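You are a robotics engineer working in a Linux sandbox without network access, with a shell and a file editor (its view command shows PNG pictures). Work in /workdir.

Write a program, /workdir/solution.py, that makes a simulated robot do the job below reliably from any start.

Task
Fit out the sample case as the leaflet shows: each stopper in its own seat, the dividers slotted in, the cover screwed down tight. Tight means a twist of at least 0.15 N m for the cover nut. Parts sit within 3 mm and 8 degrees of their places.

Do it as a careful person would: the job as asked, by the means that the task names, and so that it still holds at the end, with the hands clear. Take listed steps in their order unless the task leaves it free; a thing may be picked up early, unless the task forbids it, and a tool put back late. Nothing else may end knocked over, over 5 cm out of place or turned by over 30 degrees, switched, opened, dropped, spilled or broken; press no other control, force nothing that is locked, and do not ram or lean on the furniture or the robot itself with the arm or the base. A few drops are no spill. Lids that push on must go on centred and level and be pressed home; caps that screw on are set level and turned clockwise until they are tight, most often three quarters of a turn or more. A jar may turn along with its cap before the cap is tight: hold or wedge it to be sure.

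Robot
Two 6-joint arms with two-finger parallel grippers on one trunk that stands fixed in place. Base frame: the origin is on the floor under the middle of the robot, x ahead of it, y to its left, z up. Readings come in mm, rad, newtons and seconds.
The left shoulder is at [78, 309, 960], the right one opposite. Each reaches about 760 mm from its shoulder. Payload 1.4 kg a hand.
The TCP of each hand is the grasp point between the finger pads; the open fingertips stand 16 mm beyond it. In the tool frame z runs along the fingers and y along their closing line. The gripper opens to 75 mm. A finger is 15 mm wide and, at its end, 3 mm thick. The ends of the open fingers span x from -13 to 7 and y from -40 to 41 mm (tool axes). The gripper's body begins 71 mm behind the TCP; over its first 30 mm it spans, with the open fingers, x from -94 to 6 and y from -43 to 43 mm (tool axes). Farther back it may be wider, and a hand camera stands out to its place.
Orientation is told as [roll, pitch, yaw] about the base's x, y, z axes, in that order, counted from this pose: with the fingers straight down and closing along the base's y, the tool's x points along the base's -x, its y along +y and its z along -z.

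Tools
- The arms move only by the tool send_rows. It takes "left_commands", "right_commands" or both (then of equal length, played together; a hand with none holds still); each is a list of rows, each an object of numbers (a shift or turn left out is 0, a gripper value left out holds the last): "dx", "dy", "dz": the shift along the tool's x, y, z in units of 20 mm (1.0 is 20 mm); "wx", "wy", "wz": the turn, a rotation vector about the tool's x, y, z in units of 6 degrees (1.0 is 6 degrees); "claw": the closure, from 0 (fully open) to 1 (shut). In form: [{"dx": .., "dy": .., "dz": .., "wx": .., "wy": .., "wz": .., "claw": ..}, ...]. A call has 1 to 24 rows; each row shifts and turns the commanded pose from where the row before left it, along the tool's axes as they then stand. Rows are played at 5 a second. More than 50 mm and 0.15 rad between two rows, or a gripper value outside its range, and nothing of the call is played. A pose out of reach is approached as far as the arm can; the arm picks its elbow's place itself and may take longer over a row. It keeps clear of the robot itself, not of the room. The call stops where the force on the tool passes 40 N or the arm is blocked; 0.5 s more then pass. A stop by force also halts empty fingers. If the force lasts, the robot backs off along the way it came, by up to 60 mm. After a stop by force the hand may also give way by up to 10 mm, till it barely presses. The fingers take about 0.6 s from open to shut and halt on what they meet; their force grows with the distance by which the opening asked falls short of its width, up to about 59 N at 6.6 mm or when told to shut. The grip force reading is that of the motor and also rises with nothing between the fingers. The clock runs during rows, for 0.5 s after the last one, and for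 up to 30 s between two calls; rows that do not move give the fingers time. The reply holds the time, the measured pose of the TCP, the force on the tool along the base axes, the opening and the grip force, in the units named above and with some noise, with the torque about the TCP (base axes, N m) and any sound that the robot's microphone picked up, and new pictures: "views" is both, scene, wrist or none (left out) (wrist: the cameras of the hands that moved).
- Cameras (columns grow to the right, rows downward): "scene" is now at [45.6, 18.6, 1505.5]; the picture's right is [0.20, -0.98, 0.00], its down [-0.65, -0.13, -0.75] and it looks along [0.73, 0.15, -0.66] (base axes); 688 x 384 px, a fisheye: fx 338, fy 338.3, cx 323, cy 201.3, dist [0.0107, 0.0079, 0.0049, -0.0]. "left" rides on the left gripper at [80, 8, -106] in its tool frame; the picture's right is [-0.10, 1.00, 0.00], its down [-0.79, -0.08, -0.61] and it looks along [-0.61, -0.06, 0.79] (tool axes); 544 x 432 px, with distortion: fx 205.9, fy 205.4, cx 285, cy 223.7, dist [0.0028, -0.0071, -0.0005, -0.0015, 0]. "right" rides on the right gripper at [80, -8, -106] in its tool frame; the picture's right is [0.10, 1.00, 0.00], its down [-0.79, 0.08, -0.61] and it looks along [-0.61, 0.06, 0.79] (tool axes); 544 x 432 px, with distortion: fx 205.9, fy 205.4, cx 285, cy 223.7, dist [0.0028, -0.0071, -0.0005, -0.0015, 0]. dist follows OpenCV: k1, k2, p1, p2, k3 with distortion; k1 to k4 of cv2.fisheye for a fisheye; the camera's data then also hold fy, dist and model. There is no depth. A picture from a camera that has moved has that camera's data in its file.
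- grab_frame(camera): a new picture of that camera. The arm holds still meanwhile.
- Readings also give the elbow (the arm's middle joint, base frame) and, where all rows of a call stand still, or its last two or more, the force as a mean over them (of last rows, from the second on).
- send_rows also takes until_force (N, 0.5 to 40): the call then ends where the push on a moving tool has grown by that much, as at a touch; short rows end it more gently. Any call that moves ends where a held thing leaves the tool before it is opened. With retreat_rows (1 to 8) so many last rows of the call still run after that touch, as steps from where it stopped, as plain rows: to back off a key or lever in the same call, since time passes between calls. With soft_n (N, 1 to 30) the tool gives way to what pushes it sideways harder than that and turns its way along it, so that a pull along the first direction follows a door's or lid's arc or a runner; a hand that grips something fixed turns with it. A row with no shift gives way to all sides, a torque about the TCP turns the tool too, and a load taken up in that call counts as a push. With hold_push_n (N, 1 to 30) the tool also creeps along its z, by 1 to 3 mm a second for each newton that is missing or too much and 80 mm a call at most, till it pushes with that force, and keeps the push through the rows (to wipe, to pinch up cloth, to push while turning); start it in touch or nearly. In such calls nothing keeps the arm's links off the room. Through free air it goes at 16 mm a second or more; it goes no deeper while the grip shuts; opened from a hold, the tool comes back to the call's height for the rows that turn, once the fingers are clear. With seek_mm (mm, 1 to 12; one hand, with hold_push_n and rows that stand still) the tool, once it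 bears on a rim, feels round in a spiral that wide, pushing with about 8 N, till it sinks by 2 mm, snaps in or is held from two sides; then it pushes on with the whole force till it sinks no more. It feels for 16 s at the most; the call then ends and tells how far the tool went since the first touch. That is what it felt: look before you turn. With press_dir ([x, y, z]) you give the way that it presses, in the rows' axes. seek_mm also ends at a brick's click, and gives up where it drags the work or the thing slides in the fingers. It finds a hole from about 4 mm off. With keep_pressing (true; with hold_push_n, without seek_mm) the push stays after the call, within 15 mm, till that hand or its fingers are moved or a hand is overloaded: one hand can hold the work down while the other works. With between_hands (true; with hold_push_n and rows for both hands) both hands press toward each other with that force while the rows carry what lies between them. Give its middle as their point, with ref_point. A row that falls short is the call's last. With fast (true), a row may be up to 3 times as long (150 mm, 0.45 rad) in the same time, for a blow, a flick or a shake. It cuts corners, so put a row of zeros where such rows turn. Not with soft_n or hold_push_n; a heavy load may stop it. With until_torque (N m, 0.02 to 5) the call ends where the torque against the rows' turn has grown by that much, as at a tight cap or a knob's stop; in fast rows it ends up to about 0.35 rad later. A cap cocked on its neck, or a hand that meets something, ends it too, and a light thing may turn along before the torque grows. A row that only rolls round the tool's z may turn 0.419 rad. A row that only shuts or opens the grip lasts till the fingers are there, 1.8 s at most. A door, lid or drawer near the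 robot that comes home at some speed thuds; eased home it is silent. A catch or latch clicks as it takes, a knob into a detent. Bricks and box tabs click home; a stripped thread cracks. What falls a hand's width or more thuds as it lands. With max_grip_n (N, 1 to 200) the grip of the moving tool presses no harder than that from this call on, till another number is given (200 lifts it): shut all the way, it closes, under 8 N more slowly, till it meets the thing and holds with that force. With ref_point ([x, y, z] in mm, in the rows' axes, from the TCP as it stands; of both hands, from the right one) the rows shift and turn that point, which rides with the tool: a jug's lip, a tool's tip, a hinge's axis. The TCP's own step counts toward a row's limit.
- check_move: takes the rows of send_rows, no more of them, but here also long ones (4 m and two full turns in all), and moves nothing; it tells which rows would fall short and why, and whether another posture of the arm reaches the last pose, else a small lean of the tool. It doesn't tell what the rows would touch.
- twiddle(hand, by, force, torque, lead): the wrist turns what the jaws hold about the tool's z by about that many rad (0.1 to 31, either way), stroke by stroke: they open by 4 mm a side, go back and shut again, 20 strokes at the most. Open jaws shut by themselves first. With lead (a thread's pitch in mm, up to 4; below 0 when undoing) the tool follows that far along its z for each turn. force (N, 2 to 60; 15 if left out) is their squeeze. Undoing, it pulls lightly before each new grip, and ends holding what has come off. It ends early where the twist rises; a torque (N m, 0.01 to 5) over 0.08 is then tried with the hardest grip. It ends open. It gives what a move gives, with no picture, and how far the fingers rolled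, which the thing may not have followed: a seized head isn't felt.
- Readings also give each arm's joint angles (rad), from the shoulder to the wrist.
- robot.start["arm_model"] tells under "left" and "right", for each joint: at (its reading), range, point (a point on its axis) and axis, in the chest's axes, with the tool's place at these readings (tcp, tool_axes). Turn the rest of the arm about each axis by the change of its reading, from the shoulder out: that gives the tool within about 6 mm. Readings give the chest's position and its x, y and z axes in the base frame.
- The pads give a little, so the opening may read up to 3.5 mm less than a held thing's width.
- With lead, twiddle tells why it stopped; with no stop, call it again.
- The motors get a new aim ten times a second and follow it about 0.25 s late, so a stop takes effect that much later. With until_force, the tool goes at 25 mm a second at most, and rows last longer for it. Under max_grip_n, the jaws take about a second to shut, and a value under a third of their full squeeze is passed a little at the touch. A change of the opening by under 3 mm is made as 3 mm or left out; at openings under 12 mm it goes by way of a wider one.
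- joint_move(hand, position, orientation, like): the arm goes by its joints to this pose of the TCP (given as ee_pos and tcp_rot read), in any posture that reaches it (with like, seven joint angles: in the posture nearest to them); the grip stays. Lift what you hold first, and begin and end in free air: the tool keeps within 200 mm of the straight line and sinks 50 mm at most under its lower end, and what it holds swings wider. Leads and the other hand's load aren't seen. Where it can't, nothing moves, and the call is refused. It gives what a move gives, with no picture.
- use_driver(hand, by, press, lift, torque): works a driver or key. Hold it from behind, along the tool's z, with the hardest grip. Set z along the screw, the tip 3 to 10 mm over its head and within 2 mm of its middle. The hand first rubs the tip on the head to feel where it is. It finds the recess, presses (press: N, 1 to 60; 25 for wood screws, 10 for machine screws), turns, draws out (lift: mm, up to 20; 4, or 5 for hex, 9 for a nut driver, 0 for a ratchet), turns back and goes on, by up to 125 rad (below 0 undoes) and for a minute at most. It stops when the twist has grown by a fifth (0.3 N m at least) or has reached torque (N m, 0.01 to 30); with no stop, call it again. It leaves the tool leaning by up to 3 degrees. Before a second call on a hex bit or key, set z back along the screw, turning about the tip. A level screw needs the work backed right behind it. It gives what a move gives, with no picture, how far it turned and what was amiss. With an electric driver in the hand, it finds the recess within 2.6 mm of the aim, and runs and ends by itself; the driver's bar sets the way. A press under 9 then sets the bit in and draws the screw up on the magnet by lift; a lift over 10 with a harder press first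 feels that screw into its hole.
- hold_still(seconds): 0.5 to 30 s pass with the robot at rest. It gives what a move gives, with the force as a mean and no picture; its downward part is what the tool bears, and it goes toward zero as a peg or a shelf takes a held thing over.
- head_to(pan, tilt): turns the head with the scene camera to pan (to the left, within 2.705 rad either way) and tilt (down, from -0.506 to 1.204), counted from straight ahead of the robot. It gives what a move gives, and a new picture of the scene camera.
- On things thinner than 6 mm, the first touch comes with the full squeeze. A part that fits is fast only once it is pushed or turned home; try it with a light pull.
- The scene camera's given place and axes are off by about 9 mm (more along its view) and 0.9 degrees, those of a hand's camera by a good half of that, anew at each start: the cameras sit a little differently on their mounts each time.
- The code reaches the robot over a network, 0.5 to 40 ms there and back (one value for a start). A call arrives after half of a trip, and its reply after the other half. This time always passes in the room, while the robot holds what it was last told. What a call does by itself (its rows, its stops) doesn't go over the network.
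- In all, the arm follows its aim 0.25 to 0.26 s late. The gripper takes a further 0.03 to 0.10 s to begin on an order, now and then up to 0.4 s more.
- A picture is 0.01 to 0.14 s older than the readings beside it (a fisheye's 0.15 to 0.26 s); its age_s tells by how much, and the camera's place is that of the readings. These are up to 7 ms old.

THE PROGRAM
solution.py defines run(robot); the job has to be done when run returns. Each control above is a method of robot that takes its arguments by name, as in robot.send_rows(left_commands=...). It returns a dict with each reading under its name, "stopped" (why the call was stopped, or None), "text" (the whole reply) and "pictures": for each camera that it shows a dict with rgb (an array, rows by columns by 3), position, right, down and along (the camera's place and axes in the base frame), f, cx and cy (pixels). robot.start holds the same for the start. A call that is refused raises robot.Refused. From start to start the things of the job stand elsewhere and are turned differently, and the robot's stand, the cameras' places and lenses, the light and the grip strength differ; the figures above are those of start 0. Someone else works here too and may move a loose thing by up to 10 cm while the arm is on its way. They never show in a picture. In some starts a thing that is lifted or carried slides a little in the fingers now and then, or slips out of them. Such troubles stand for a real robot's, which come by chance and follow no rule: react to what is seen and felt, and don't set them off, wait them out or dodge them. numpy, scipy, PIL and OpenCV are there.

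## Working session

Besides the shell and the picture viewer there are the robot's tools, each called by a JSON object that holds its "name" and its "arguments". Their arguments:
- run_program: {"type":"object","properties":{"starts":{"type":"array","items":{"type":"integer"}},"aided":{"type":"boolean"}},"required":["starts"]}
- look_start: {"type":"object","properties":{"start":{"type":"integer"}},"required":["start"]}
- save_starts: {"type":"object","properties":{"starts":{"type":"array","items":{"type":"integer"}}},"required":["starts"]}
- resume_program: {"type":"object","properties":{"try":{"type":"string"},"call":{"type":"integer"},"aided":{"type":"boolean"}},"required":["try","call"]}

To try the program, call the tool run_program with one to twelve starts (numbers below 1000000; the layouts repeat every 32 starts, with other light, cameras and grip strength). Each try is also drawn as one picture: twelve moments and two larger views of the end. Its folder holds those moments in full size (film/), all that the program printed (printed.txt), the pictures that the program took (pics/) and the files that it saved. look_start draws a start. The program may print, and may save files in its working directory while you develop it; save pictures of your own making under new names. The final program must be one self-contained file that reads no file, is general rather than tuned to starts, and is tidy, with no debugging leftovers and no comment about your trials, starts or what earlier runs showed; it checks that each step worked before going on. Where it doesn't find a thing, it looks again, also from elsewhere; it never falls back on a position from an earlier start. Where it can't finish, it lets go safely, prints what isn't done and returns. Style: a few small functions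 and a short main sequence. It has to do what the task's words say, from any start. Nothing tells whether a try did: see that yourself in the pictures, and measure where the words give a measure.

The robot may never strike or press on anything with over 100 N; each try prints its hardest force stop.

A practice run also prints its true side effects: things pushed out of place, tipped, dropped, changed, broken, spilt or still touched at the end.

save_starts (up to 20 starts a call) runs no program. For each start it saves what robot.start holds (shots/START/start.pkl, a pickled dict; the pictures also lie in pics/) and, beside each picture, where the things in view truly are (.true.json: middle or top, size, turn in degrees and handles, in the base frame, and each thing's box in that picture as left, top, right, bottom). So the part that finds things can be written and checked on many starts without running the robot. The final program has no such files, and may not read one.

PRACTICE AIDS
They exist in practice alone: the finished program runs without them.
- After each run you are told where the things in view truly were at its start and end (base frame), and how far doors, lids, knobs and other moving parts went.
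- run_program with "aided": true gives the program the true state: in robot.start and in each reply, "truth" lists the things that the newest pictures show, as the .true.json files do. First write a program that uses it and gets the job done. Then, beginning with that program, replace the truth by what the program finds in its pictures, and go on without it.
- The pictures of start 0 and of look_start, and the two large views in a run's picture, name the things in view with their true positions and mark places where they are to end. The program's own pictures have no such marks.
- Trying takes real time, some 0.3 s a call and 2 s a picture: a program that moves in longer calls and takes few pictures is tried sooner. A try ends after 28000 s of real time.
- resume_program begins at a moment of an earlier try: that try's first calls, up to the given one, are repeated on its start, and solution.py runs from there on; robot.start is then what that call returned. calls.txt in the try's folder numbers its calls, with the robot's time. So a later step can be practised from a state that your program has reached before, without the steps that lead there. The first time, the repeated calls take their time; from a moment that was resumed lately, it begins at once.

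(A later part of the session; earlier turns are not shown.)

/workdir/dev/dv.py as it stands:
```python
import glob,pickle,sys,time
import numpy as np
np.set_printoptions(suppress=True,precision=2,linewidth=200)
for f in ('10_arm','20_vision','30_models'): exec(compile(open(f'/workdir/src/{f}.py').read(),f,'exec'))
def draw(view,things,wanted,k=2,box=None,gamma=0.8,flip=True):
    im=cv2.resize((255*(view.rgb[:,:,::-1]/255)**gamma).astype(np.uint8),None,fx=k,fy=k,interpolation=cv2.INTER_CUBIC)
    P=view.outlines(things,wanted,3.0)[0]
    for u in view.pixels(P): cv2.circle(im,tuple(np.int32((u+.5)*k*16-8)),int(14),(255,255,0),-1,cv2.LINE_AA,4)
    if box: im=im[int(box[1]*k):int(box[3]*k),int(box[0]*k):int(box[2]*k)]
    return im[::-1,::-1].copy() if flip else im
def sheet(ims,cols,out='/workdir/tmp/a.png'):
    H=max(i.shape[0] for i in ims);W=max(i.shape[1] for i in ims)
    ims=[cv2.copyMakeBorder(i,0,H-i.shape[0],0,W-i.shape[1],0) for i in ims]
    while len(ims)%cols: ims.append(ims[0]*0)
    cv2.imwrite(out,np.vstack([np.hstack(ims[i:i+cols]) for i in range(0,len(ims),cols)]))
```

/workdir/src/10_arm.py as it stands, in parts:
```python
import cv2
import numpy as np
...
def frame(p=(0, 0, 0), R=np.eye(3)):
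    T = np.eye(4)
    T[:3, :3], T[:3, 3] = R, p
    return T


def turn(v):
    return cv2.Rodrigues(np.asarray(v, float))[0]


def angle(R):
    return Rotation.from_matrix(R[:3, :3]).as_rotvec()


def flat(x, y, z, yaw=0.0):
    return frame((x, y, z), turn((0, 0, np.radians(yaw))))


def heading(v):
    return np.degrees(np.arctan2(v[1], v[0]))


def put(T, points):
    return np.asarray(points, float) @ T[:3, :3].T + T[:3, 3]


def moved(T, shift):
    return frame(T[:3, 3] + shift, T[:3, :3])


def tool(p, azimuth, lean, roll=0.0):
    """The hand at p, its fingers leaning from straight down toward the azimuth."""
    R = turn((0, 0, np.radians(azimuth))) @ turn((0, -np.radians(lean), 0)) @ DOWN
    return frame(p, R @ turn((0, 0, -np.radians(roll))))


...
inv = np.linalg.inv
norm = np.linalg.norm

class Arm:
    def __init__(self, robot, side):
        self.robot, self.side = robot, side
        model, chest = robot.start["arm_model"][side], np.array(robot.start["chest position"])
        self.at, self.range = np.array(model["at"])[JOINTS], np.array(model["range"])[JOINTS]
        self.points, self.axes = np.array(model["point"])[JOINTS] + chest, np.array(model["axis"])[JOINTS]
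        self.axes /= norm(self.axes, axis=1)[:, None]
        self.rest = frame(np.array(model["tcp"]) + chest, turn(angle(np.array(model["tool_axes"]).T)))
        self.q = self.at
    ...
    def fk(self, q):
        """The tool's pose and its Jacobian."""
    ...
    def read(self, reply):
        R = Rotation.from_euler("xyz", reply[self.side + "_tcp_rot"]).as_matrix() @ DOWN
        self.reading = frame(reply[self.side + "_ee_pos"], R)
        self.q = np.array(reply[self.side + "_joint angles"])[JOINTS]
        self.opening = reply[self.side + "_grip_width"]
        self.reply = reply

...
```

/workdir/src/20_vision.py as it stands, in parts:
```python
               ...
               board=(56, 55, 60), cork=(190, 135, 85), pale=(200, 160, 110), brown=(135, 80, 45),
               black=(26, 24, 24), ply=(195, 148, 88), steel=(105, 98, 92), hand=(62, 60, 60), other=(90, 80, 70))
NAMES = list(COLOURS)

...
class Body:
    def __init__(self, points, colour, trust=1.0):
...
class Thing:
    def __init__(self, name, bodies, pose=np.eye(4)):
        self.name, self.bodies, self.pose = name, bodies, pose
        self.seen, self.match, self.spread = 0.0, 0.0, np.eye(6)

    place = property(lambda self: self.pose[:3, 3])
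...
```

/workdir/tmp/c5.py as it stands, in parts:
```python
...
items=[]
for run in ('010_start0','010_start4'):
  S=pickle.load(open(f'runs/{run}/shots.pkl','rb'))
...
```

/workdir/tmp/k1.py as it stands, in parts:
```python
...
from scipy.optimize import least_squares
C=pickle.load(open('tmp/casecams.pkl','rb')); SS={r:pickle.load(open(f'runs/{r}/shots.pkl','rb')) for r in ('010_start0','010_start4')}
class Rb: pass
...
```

View /workdir/tmp/a.png

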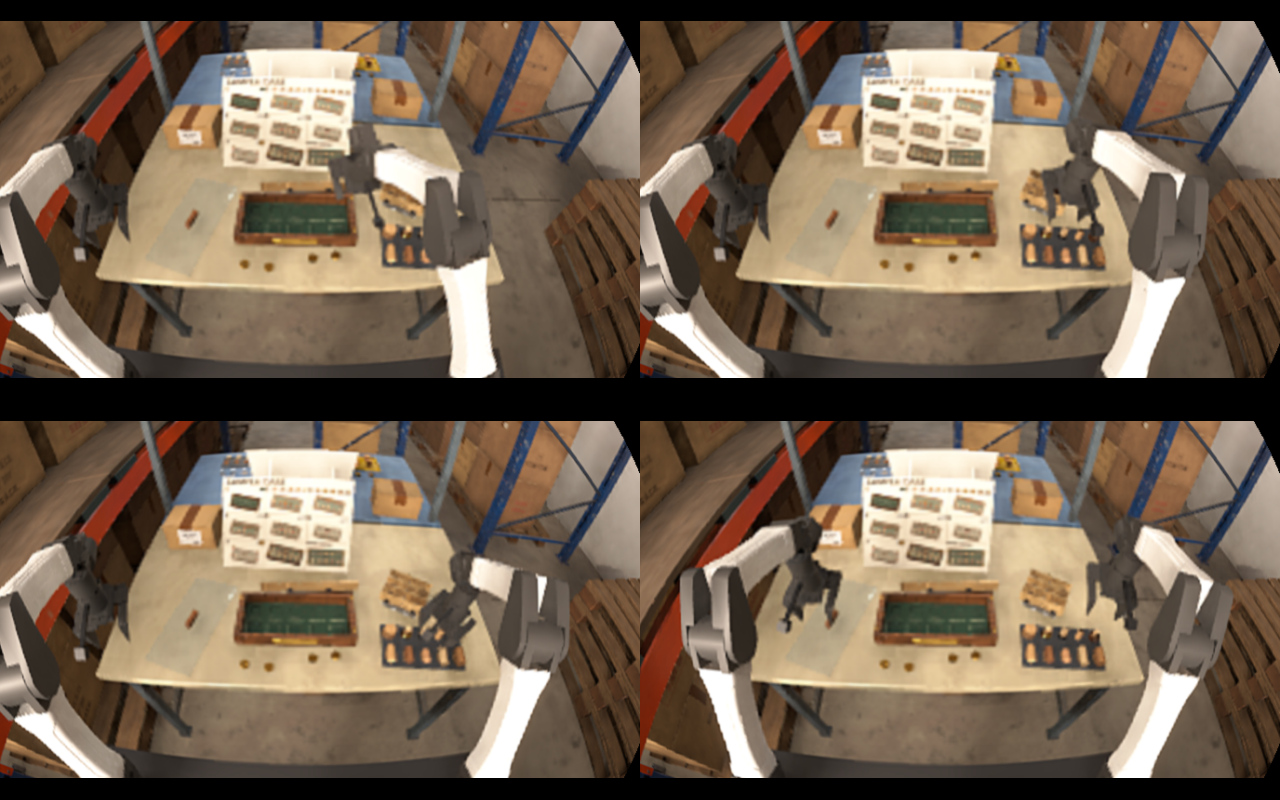

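```bash
cd /workdir; cat > src/30_models.py <<'E'


# ---------------------------------------------------------------- what the things are like (mm)
# A thing's origin is the middle of its foot. The case's x is its short axis; a divider's x is its normal.

FLOOR, WALL, STUD_TOP, BOARD, SHEET = 8.9, 46.4, 60.3, 8.0, 3.0
STUDS = [(x, y) for y in (158, -158) for x in (55, -55)]
SLOTS = (90, 30, -30, -90)
RACK_PLACES = (-54, -18, 18, 54)


def block(xs, ys, zs, colour, bevel=0.2, trust=1.0):
    corners = np.array([(x, y, z) for x in xs for y in ys for z in zs], float)
    inward = -np.sign(corners - corners.mean(0)) * bevel
    return Body(np.vstack([corners + inward * keep for keep in 1 - np.eye(3)]), colour, trust)


def drum(foot, top, zs, colour, pose=np.eye(4), trust=1.0, bevel=0.9, sides=24):
    """A cylinder or cone about z, from its diameters."""
    profile = [(foot / 2 - bevel, zs[0]), (foot / 2, zs[0] + bevel), (top / 2, zs[1] - bevel), (top / 2 - bevel, zs[1])]
    around = np.arange(sides) * 2 * np.pi / sides
    return Body(put(pose, [(r * np.cos(a), r * np.sin(a), z) for r, z in profile for a in around]), colour, trust)


def make_case():
    bodies = [block((-78, 78), (-166, 166), (0, FLOOR - 0.1), "wood", 1.1),
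              block((-68, 68), (-148, 148), (2, FLOOR), "felt", 0.01, 0)]
    for s in (-1, 1):
        bodies += [block((s * 72, s * 78), (-166, 166), (FLOOR - 2, WALL), "wood", 0.6),
                   block((-78, 78), (s * 152, s * 166), (FLOOR - 2, WALL), "wood", 0.6),
                   block((s * 68, s * 73), (-152, 152), (FLOOR - 0.3, WALL), "wood"),
                   block((-72, 72), (s * 148, s * 153), (FLOOR - 0.3, WALL), "wood")]
    bodies += [drum(4.8, 4.8, (WALL - 1, STUD_TOP), "brass", flat(x, y, 0), 0.5, sides=12) for x, y in STUDS]
    return Thing("case", bodies)


def lying_cork(name, length, width, colour, home, seat):
    axis = frame((0, 0, width / 2), turn((0, np.pi / 2, 0)))
    return Thing(name, [drum(width, width, (-length / 2, length / 2), colour, axis)], width=width, lying=True,
                 home=flat(-36, home, BOARD), seat=flat(-35, seat, FLOOR))


def upright_stopper(name, foot, top, height, home, seat, head=0, colour="cork"):
    bodies = [drum(foot, foot, (0, head), colour), drum(top, top, (head - 1, height), "pale")] if head else \
        [drum(foot, top, (0, height), colour)]
    return Thing(name, bodies, width=top, lying=False, home=flat(36, home, BOARD), seat=flat(35, seat, FLOOR))


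def make_stoppers():
    """In the leaflet's order: the lying corks, then the upright stoppers."""
    return [lying_cork("long wine cork", 53.8, 25, "pale", -51, 120),
            lying_cork("natural wine cork", 44.8, 24, "cork", 102, 60),
            lying_cork("fat sparkling cork", 47.8, 30, "cork", -102, 0),
            lying_cork("dark granule cork", 43.6, 23, "brown", 51, -60),
            lying_cork("short wine cork", 32.8, 22, "cork", 0, -120),
            upright_stopper("plastic-top stopper", 28.5, 19.5, 31.5, 0, 120, 12.2, "black"),
            upright_stopper("wood-top stopper", 33.6, 19.5, 33.7, -102, 60, 14.4, "wood"),
            upright_stopper("jar bung", 40, 35.7, 25.4, 102, 0),
            upright_stopper("metal-top stopper", 30.5, 19.5, 32.6, 51, -60, 13.4, "brass"),
            upright_stopper("tapered flask cork", 22, 18.3, 33.1, -51, -120)]


def make_rack(name, half, clip, places):
    clips = [block((x + s * 2.5, x + s * 8.3), (y - 8, y + 8), (BOARD - 1, 19.7), "black", 0.7)
             for x in places for s in (-1, 1) for y in (-clip, clip)]
    return Thing(name, [block((-half[0], half[0]), (-half[1], half[1]), (0, BOARD), "steel", 0.7)] + clips)


def make_long_divider():
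    ends = [-151.5] + [y + s * 2.4 for y in SLOTS[::-1] for s in (-1, 1)] + [151.5]
    bodies = [block((-2, 2), ys, (0, 37), "ply") for ys in zip(ends[::2], ends[1::2])]
    return Thing("long divider", bodies + [block((-2, 2), (-151.5, 151.5), (0, 18.5), "ply")],
                 width=4, half=151.5, home=flat(0, 0, BOARD), seat=flat(0, 0, FLOOR))


def make_short_divider(place):
    bodies = [block((-2, 2), (s * 2.4, s * 71.5), (0, 37), "ply") for s in (-1, 1)]
    return Thing("short divider", bodies + [block((-2, 2), (-71.5, 71.5), (18.5, 37), "ply")],
                 width=4, half=71.5, home=flat(place, 0, BOARD))


def make_cover():
    return Thing("cover", [block((-8, 8), (-30, 30), (SHEET, 25.1), "wood", 3),
                           block((-78, 78), (-166.2, 166.2), (0, SHEET), "glass")], width=16, seat=flat(0, 0, WALL))


def make_nut():
    return Thing("cover nut", [drum(25.3, 25.3, (2.8, 11), "brass", bevel=0.7), drum(14, 14, (0, 4), "brass", trust=0),
                               drum(6.6, 6.6, (10, 11.02), "slot", trust=0.5, bevel=0.01, sides=12)], width=25.3)


FINGER = [(16, -5.2, 0, 2.8), (2.5, -18.9, 0.3, 5.2), (-10.2, -28, 0.6, 7.5), (-45, -65, 4, 21.8), (-62, -80, 3, 27)]


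def make_hand(opening):
    """FINGER gives sections along the tool's z: the far edge's x, and the y of the inner and the outer face."""
    bodies = [Body([(x, s * (y + opening / 2), z) for z, far, *ys in FINGER[a:b] for x in (5.5, far) for y in ys], "hand", trust)
              for s in (-1, 1) for a, b, trust in ((0, 3, 1), (2, 4, 1), (3, 5, 0))]
    return Thing("hand", bodies + [block((-94, 9), (-62, 62), (-120, -57), "hand", trust=0)])


def hand_points(opening):
    """Points all over the fingers, the palm and the camera's housing."""
    zs = np.r_[16:-20:-3, -20:-63:-7]
    far, inner, outer = (np.interp(-zs, [-row[0] for row in FINGER], [row[k] for row in FINGER]) for k in (1, 2, 3))
    points = [np.c_[5.5 + (far - 5.5) * share, s * (y + opening / 2), zs]
              for share in (0, 0.33, 0.67, 1) for y in (inner, outer) for s in (-1, 1)]
    palm = [(x, y, z) for x in (-94, -40, 9) for y in (-55, 0, 55) for z in (-62, -100)]
    return np.vstack(points + [palm, np.array(list(np.ndindex(2, 2, 2))) * [34, 54, 34] + [68, -27, -130]])
E
python3 - <<'E'
s=open('/workdir/src/20_vision.py').read()
s=s.replace('''    def __init__(self, name, bodies, pose=np.eye(4)):
        self.name, self.bodies, self.pose = name, bodies, pose
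        self.seen, self.match, self.spread = 0.0, 0.0, np.eye(6)
''','''    def __init__(self, name, bodies, pose=np.eye(4), **traits):
        self.name, self.bodies, self.pose = name, bodies, pose
        self.seen = self.match = 0.0
        self.corners = np.vstack([body.corners for body in bodies])
        self.__dict__.update(traits)

    def at(self, pose):
        self.pose = pose
        return self

    def gap(self, points):
        """About how near the points come to the thing; below 0 if one is inside."""
        local = put(inv(self.pose), points)
        local = local[np.all((local > self.corners.min(0) - 30) & (local < self.corners.max(0) + 30), 1)]
        return min((local @ b.planes[:, :3].T + b.planes[:, 3]).max(1).min(initial=30) for b in self.bodies)
''').replace('hand=(62, 60, 60),','hand=(62, 60, 60),\n               glass=(180, 175, 150),')
open('/workdir/src/20_vision.py','w').write(s)
E
cat > dev/lay.py <<'E'
exec(open('/workdir/dev/dv.py').read())
import json
class Rb: pass
def start(n):
    rb=Rb(); rb.start=pickle.load(open(f'/workdir/shots/{n}/start.pkl','rb')); return rb
def layout(n):
    tr={}
    for f in glob.glob(f'/workdir/shots/{n}/**/*.true.json',recursive=True):
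        d=json.load(open(f)); d=d if isinstance(d,list) else d.get('things',d)
        for t in d: tr.setdefault(t['name'],{})[tuple(t['centre'])]=t
    one=lambda k:list(tr[k].values())[0]
    P=lambda k:flat(*one(k)['centre'][:2],740,one(k)['yaw']+90)
    c=(np.array(one('plastic-top stopper')['centre'])+one('short wine cork')['centre'])/2
    sd=np.array(sorted(tr['short divider']))
    yaw=one('short divider')['yaw']+90; r=sd[0]+54*np.array([np.cos(np.radians(yaw)),np.sin(np.radians(yaw)),0])
    return dict(case=P('sample case'),long=P('long divider'),tray=flat(c[0],c[1],740,one('jar bung')['yaw']+90),short=flat(r[0],r[1],740,yaw),n=len(sd))
LAY=[layout(n) for n in range(32)]
if __name__=='__main__':
    for n,L in enumerate(LAY): print(n,' '.join('%s(%4.0f,%4.0f,%3.0f)'%(k,*L[k][:2,3],heading(L[k][:,0])) for k in ('case','long','tray','short')),L['n'])
E
python3 dev/lay.py
```

```text
0 case( 582,  12,  0) long( 705, -27,  2) tray( 497,-351, -5) short( 690,-332,-28) 4
1 case( 584, -11, -7) long( 739,   5,  2) tray( 492,-368, 10) short( 702,-297, 24) 4
2 case( 587, -11,  6) long( 730, -31, 11) tray( 526,-377, -3) short( 705,-332,  7) 4
3 case( 594,  18,  1) long( 746, -13,  6) tray( 508,-341, -9) short( 704,-324, 34) 4
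4 case( 562,  15, -1) long( 753, -19, -9) tray( 490,-320, 11) short( 701,-316, 15) 4
5 case( 601,  17,  2) long( 740,  25, -8) tray( 520,-310, -4) short( 715,-282, 33) 4
6 case( 585,   3,  0) long( 722, -48, -5) tray( 508,-371, -1) short( 681,-300,-12) 4
7 case( 566,  14, -3) long( 723,  39, -6) tray( 520,-370, -9) short( 760,-318, 18) 4
8 case( 569,  -4, -5) long( 743,  31, -9) tray( 492,-332, -1) short( 711,-319, 13) 4
9 case( 577,   6, -5) long( 728,  42, -7) tray( 522,-335,  2) short( 697,-359, -5) 4
10 case( 586,   7,  5) long( 737,  11, -1) tray( 489,-322,  1) short( 708,-284, 21) 4
11 case( 597, -14, -2) long( 740,  32,  2) tray( 503,-331, -4) short( 687,-333,-26) 4
12 case( 579,   3,  6) long( 725,   5, -2) tray( 493,-339, -4) short( 718,-334,-16) 4
13 case( 584,  -2, 10) long( 738, -28, -2) tray( 498,-349, 14) short( 740,-301,-24) 4
14 case( 602, -10, -3) long( 743,  12,  4) tray( 527,-374,  0) short( 701,-286, 26) 4
15 case( 594,  14, -5) long( 731,  50, -5) tray( 478,-344,  1) short( 688,-313,-28) 4
16 case( 578,   9, -7) long( 734, -48, -6) tray( 513,-348, -6) short( 728,-341,-33) 4
17 case( 609,  -7, -1) long( 732,  43, -7) tray( 508,-377, -5) short( 714,-319, 26) 4
18 case( 569,   4,  0) long( 683,   7,  0) tray( 493,-324, -3) short( 722,-321, 19) 4
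19 case( 577,   6,  1) long( 755, -12, -3) tray( 480,-342,  2) short( 702,-349,-13) 4
20 case( 595, -10,  6) long( 725,   0,  0) tray( 511,-330, -4) short( 705,-293,  6) 4
21 case( 597,   3,  2) long( 732, -20, -6) tray( 492,-318, -3) short( 672,-266,  8) 4
22 case( 583,  -5, -7) long( 750, -28,-10) tray( 498,-332,-10) short( 693,-292,-15) 4
23 case( 567,   3, -2) long( 726, -68,  9) tray( 525,-339, 20) short( 743,-332, 36) 4
24 case( 578,   6, -2) long( 725,  38, -5) tray( 506,-338, -4) short( 717,-303, -8) 4
25 case( 594,  -5,  6) long( 748,   0, -4) tray( 488,-368, -8) short( 710,-263, 10) 4
26 case( 603,   9,  1) long( 748, -54,-10) tray( 508,-363,  0) short( 722,-320, -6) 4
27 case( 587,   6, -3) long( 721, -41, 10) tray( 476,-322,  4) short( 730,-287,  2) 4
28 case( 578,  -8,  7) long( 749,  30,  8) tray( 481,-335,  0) short( 686,-344,-16) 4
29 case( 587, -11,  0) long( 750, -16,  5) tray( 490,-354,  6) short( 698,-293,  0) 4
30 case( 582,   1, -5) long( 709,  10,  0) tray( 488,-336,  6) short( 678,-269, 15) 4
31 case( 573,  -2,  1) long( 702,-105, -7) tray( 533,-314,  2) short( 715,-355,  9) 4
```

```bash
cd /workdir; cat > tmp/g1.py <<'E'
__name__='x'
exec(open('dev/lay.py').read())
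for side in ('right','left'):
    a=Arm(start(0),side); print(a.range.T, a.at)
    q=np.array([0,0,0,0,np.pi/2,0.]); T,J=a.fk(q); print(T)
    Tt=np.eye(4)
    for axis, point, change in zip(a.axes, a.points, q - a.at):
        print((Tt[:3,:3]@axis).round(3),put(Tt,point).round(1)); R=turn(axis*change); Tt=Tt@frame(point-R@point,R)
E
python3 tmp/g1.py
```

```text
[[-2.58 -1.54  0.03 -1.54  0.03 -2.06]
 [ 3.02  2.06  3.05  1.54  3.11  2.06]] [-0.72  0.09  1.81  1.25  1.58 -0.71]
[[   1.      0.      0.     64.2 ]
 [  -0.      1.      0.   -300.08]
 [  -0.     -0.      1.   1709.28]
 [   0.      0.      0.      1.  ]]
[0. 0. 1.] [  60.1 -300.1  919.1]
[0. 1. 0.] [  80.2 -300.1  960. ]
[0. 1. 0.] [  80.1 -300.1 1224. ]
[ 0.  1. -0.] [  20.2 -300.1 1469. ]
[ 1.  0. -0.] [ -19.3 -300.1 1543.1]
[0. 0. 1.] [  20.2 -300.1 1578.3]
[[-2.58 -1.54  0.03 -1.54  0.03 -2.06]
 [ 3.02  2.06  3.05  1.54  3.11  2.06]] [-0.44  0.1   1.8   1.26  1.58 -0.43]
[[   1.     -0.      0.     64.16]
 [   0.      1.     -0.    299.91]
 [  -0.      0.      1.   1709.38]
 [   0.      0.      0.      1.  ]]
[ 0.  0. -1.] [ 60.1 299.9 919.1]
[-0.  1.  0.] [ 80.1 299.9 960. ]
[-0.  1.  0.] [  80.1  299.9 1224. ]
[-0.  1. -0.] [  20.1  299.9 1469.1]
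[-1.  0. -0.] [ -19.3  300.  1543.1]
[-0.  0. -1.] [  20.1  299.9 1578.4]
```

```bash
cd /workdir; cat > tmp/g2.py <<'E'
__name__='x'
exec(open('dev/lay.py').read())
from scipy.optimize import least_squares
D=[]
for n in range(32):
    rb=start(n)
    for side in ('left','right'): a=Arm(rb,side); D.append((side,a.q,a.reading))
for r in ('010_start0','010_start4'):
    for s in pickle.load(open(f'runs/{r}/shots.pkl','rb'))[1:]: D.append((s['side'],s['q'],s['T']))
def fk(q,side,P):
    s=1 if side=='right' else -1
    T=frame((P[0],-s*P[1],P[2]),turn((0,0,s*q[0])))@frame((P[3],0,0),turn((0,q[1],0)))@frame((0,0,P[4]),turn((0,q[2],0)))@frame((-P[5],0,P[6]),turn((0,q[3],0)))
    return T@frame((0,0,P[7]),turn((s*(q[4]-np.pi/2),0,0))@turn((0,0,s*q[5])))@frame((P[8],0,P[9]))
def res(P): return np.ravel([np.r_[(fk(q,sd,P)-T)[:3,3],angle(fk(q,sd,P)@inv(T))*300] for sd,q,T in D])
P0=np.array([60,300,960,20,264,60,245,74,44,166.2]); print(res(P0).reshape(-1,6).std(0),res(P0).reshape(-1,6).mean(0))
r=least_squares(res,P0); print(r.x,r.fun.reshape(-1,6).std(0)); print(D[70][1],repr(D[70][1][0]),repr(D[70][2][0,3]))
E
python3 tmp/g2.py
```

```text
[0.28 0.32 0.32 0.29 0.38 0.34] [-0.02  0.02  0.08  0.02  0.01  0.03]
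[ 59.91 300.02 960.    20.18 264.1   59.85 244.94  73.72  44.   166.54] [0.28 0.32 0.32 0.29 0.38 0.34]
[0.36 0.86 1.17 0.55 1.57 0.  ] np.float64(0.365) np.float64(579.7)
```

```bash
cd /workdir; cp src/10_arm.py dev/old_arm.py; python3 - <<'E'
s=open('/workdir/src/10_arm.py').read()
head=s[:s.index('class Arm:')]
open('/workdir/src/10_arm.py','w').write(head+'''# ---------------------------------------------------------------- the arms

UPPER, FORE, CROOK, WRIST, TOOL = 264.0, np.hypot(60, 245), np.arctan2(60, 245), 74.0, np.array([44, 0, 166.2])
LOW, HIGH = np.array([-2.5, -1.5, 0.45, -1.5, 0.07, -2.02]), np.array([2.5, 2.0, 3.0, 1.5, 3.07, 2.02])


class Linkage:
    """The geometry of one arm. The left one is the right one's mirror image."""

    def __init__(self, side):
        self.side, self.sign = side, 1 if side == "right" else -1
        self.base = np.array([60, -300 * self.sign, 960.0])

    def links(self, q):
        s = self.sign
        steps = [(self.base, (0, 0, s * q[0])), ((20, 0, 0), (0, q[1], 0)), ((0, 0, UPPER), (0, q[2], 0)),
                 ((-60, 0, 245), (0, q[3], 0)), ((0, 0, WRIST), (s * (q[4] - np.pi / 2), 0, 0)),
                 ((0, 0, 0), (0, 0, s * q[5])), (TOOL, (0, 0, 0))]
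        return list(accumulate((frame(p, turn(v)) for p, v in steps), np.matmul))

    def fk(self, q):
        return self.links(q)[-1]

    def jacobian(self, q, point=None):
        *links, tcp = self.links(q)
        axes = [T[:3, k] * s for T, k, s in zip(links, (2, 1, 1, 1, 0, 2), (self.sign, 1, 1, 1, self.sign, self.sign))]
        arms = (tcp[:3, 3] if point is None else point) - np.array(links)[:, :3, 3]
        return np.vstack([np.cross(axes, arms).T, np.transpose(axes)])

    def ik(self, T):
        """Joint angles for a pose; too far a pose gives an elbow angle below its limit."""
        x, y, z = T[:3, 3] - T[:3, :3] @ TOOL - self.base
        swing = np.arctan2(y, x)
        R = turn((0, 0, -swing)) @ T[:3, :3]
        pitch, wag, roll = np.arctan2(R[0, 2], R[2, 2]) % (2 * np.pi), -np.arcsin(R[1, 2]), np.arctan2(R[1, 0], R[1, 1])
        r, z = np.hypot(x, y) - 20 - WRIST * np.sin(pitch), z - WRIST * np.cos(pitch)
        bend = np.arccos(np.clip((r * r + z * z - UPPER ** 2 - FORE ** 2) / (2 * UPPER * FORE), -1, 1))
        lift = np.arctan2(r, z) - np.arctan2(FORE * np.sin(bend), UPPER + FORE * np.cos(bend))
        elbow = bend + CROOK
        return np.array([self.sign * swing, lift, elbow, pitch - lift - elbow, self.sign * wag + np.pi / 2, self.sign * roll])

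    def slack(self, T):
        """How far the joints stay from their limits at this pose, in rad."""
        q = self.ik(T)
        return min((q - LOW).min(), (HIGH - q).min())
''')
s=open('/workdir/src/10_arm.py').read().replace('import cv2','from itertools import accumulate, product\n\nimport cv2',1); open('/workdir/src/10_arm.py','w').write(s)
E
cat > tmp/r1.py <<'E'
__name__='x'
exec(open('dev/lay.py').read())
R,L=Linkage('right'),Linkage('left')
q=np.array([.3,.8,1.2,.5,1.2,.7]); print(R.ik(R.fk(q)),L.ik(L.fk(q)))
def square(P,u,lean,sgn):
    """tip at u along the plate, leaning toward sgn*y"""
    T=P@tool((0,u,24),90*sgn,lean); return T@frame((0,0,-16))
def minlean(arm,P,u,sgn,sl=0.03):
    for lean in range(0,61,2):
        T=square(P,u,lean,sgn)
        if min(arm.slack(T),arm.slack(moved(T,(0,0,16))))>sl: return lean
    return 99
for n,Y in enumerate(LAY):
    S=Y['short']; out=[]
    # short: rotate by a (sign s) about the centre and pull by d toward the arm
    for d in (0,40):
      for which,pl in (('first',[-54]),('all',[-54,54])):
        best=None
        for a in range(0,100,2):
            for s in (-1,1):
                v=R.base[:2]-S[:2,3]; P=moved(S,np.r_[v/norm(v)*d,0])@flat(0,0,0,s*a)
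                if max(minlean(R,P@flat(x,0,8),s*52,-s) for x in pl)<=46: best=s*a;break
            if best is not None: break
        out.append(best)
    Lg=Y['long']; o2=[]
    for d in (0,40):
      for u in (135,100,60):
        best=None
        for a in range(0,70,2):
            for arm,s in ((R,-1),(L,1)):
                v=arm.base[:2]-Lg[:2,3]; P=moved(Lg,np.r_[v/norm(v)*d,0])@flat(0,0,8,s*a)
                if minlean(arm,P,s*u,-s)<=46: best=s*a;break
            if best is not None: break
        o2.append(best)
    print(n,S[:2,3].round(),round(heading(S[:,0])),out,'  long',Lg[:2,3],round(heading(Lg[:,0])),o2)
E
time python3 tmp/r1.py
```

```text
[0.3 0.8 1.2 0.5 1.2 0.7] [0.3 0.8 1.2 0.5 1.2 0.7]
0 [ 690. -332.] -28 [0, -26, 0, -16]   long [705. -27.] 2 [22, 26, -36, 14, 16, -22]
1 [ 702. -297.] 24 [2, 30, 0, 20]   long [739.   5.] 2 [28, 36, 54, 20, 24, 32]
2 [ 705. -332.] 7 [16, 44, 6, 34]   long [730. -31.] 11 [18, 26, -56, 10, 14, 22]
3 [ 704. -324.] 34 [0, 18, 0, 8]   long [746. -13.] 6 [26, 36, -68, 18, 22, 32]
4 [ 701. -316.] 15 [8, 36, 0, 26]   long [753. -19.] -9 [-24, -32, None, -16, -20, -28]
5 [ 715. -282.] 33 [0, 26, 0, 14]   long [740.  25.] -8 [-24, -32, 60, -14, -18, -28]
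6 [ 681. -300.] -12 [-8, -36, 0, -26]   long [722. -48.] -5 [-22, -26, -34, -14, -16, -20]
7 [ 760. -318.] 18 [22, 54, 10, 40]   long [723.  39.] -6 [-22, -30, 46, -14, -18, -26]
8 [ 711. -319.] 13 [12, 42, 2, 30]   long [743.  31.] -9 [-24, -34, 62, -14, -20, -30]
9 [ 697. -359.] -5 [-24, -52, -14, -42]   long [728.  42.] -7 [-22, -30, 50, -14, -18, -26]
10 [ 708. -284.] 21 [6, 36, 0, 24]   long [737.  11.] -1 [-30, -36, 54, -20, -24, -32]
11 [ 687. -333.] -26 [0, -26, 0, -16]   long [740.  32.] 2 [28, 34, 48, 20, 24, 30]
12 [ 718. -334.] -16 [-16, -46, -6, -34]   long [725.   5.] -2 [-26, -32, -46, -18, -20, -26]
13 [ 740. -301.] -24 [-12, -42, 0, -30]   long [738. -28.] -2 [-28, -34, -48, -20, -22, -30]
14 [ 701. -286.] 26 [0, 28, 0, 18]   long [743.  12.] 4 [28, 34, 54, 18, 22, 30]
15 [ 688. -313.] -28 [0, -22, 0, -12]   long [731.  50.] -5 [-26, -34, 48, -16, -20, -32]
16 [ 728. -341.] -33 [-2, -32, 0, -20]   long [734. -48.] -6 [-22, -28, -38, -16, -18, -22]
17 [ 714. -319.] 26 [0, 30, 0, 18]   long [732.  43.] -7 [-24, -32, 52, -14, -18, -28]
18 [ 722. -321.] 19 [10, 38, 0, 28]   long [683.   7.] 0 [-18, 20, -28, -10, -12, -16]
19 [ 702. -349.] -13 [-16, -46, -8, -34]   long [755. -12.] -3 [-32, -40, None, -22, -26, -36]
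20 [ 705. -293.] 6 [20, 48, 10, 38]   long [725.   0.] 0 [-28, -32, -46, -20, -22, -28]
21 [ 672. -266.] 8 [14, 40, 0, 32]   long [732. -20.] -6 [-22, -28, -42, -14, -18, -24]
22 [ 693. -292.] -15 [-6, -36, 0, -24]   long [750. -28.] -10 [-22, -30, -50, -14, -18, -26]
23 [ 743. -332.] 36 [0, 28, 0, 16]   long [726. -68.] 9 [22, 30, -48, 12, 16, 28]
24 [ 717. -303.] -8 [-20, -50, -12, -40]   long [725.  38.] -5 [-24, -30, 46, -14, -18, -26]
25 [ 710. -263.] 10 [20, 50, 10, 38]   long [748.   0.] -4 [-28, -36, None, -20, -24, -34]
26 [ 722. -320.] -6 [-26, -56, -16, -44]   long [748. -54.] -10 [-22, -28, -42, -14, -16, -24]
27 [ 730. -287.] 2 [32, 60, -22, 50]   long [721. -41.] 10 [18, 24, 48, 8, 12, 20]
28 [ 686. -344.] -16 [-10, -38, 0, -28]   long [749.  30.] 8 [24, 32, 50, 16, 20, 28]
29 [ 698. -293.] 0 [-24, -52, -14, -42]   long [750. -16.] 5 [28, 38, None, 20, 24, 36]
30 [ 678. -269.] 15 [8, 36, 0, 26]   long [709.  10.] 0 [-24, -28, 36, -16, -18, 22]
31 [ 715. -355.] 9 [14, 44, 6, 34]   long [ 702. -105.] -7 [-16, -18, -22, -10, -10, -12]
real	0m25.369s
user	0m25.188s
sys	0m0.056s
```

```bash
cd /workdir; ls; ls src dev tmp | head -100; wc -l src/*.py
```

```text
dev
pics
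runs
shots
solution.py
src
start0
tmp
dev:
ba.py
base.py
cal.py
dv.py
e1.py
e2.py
e3.py
e4.py
e5.py
e6.py
e7.py
kin.py
lay.py
mont.py
old_arm.py
vis.py
zoom.py

src:
10_arm.py
20_vision.py
30_models.py

tmp:
a.png
an.py
an2.py
b.png
c1.py
c2.py
c3.py
c4.py
c5.py
cal.pkl
casecams.pkl
chk.py
f1.py
g1.py
g2.py
k1.py
m1.py
m2.py
m3.py
m4.py
ov.py
r1.py
reach.py
s1.py
s2.py
t1.py
tri.py
tv.py
  108 src/10_arm.py
  245 src/20_vision.py
  109 src/30_models.py
  462 total
```

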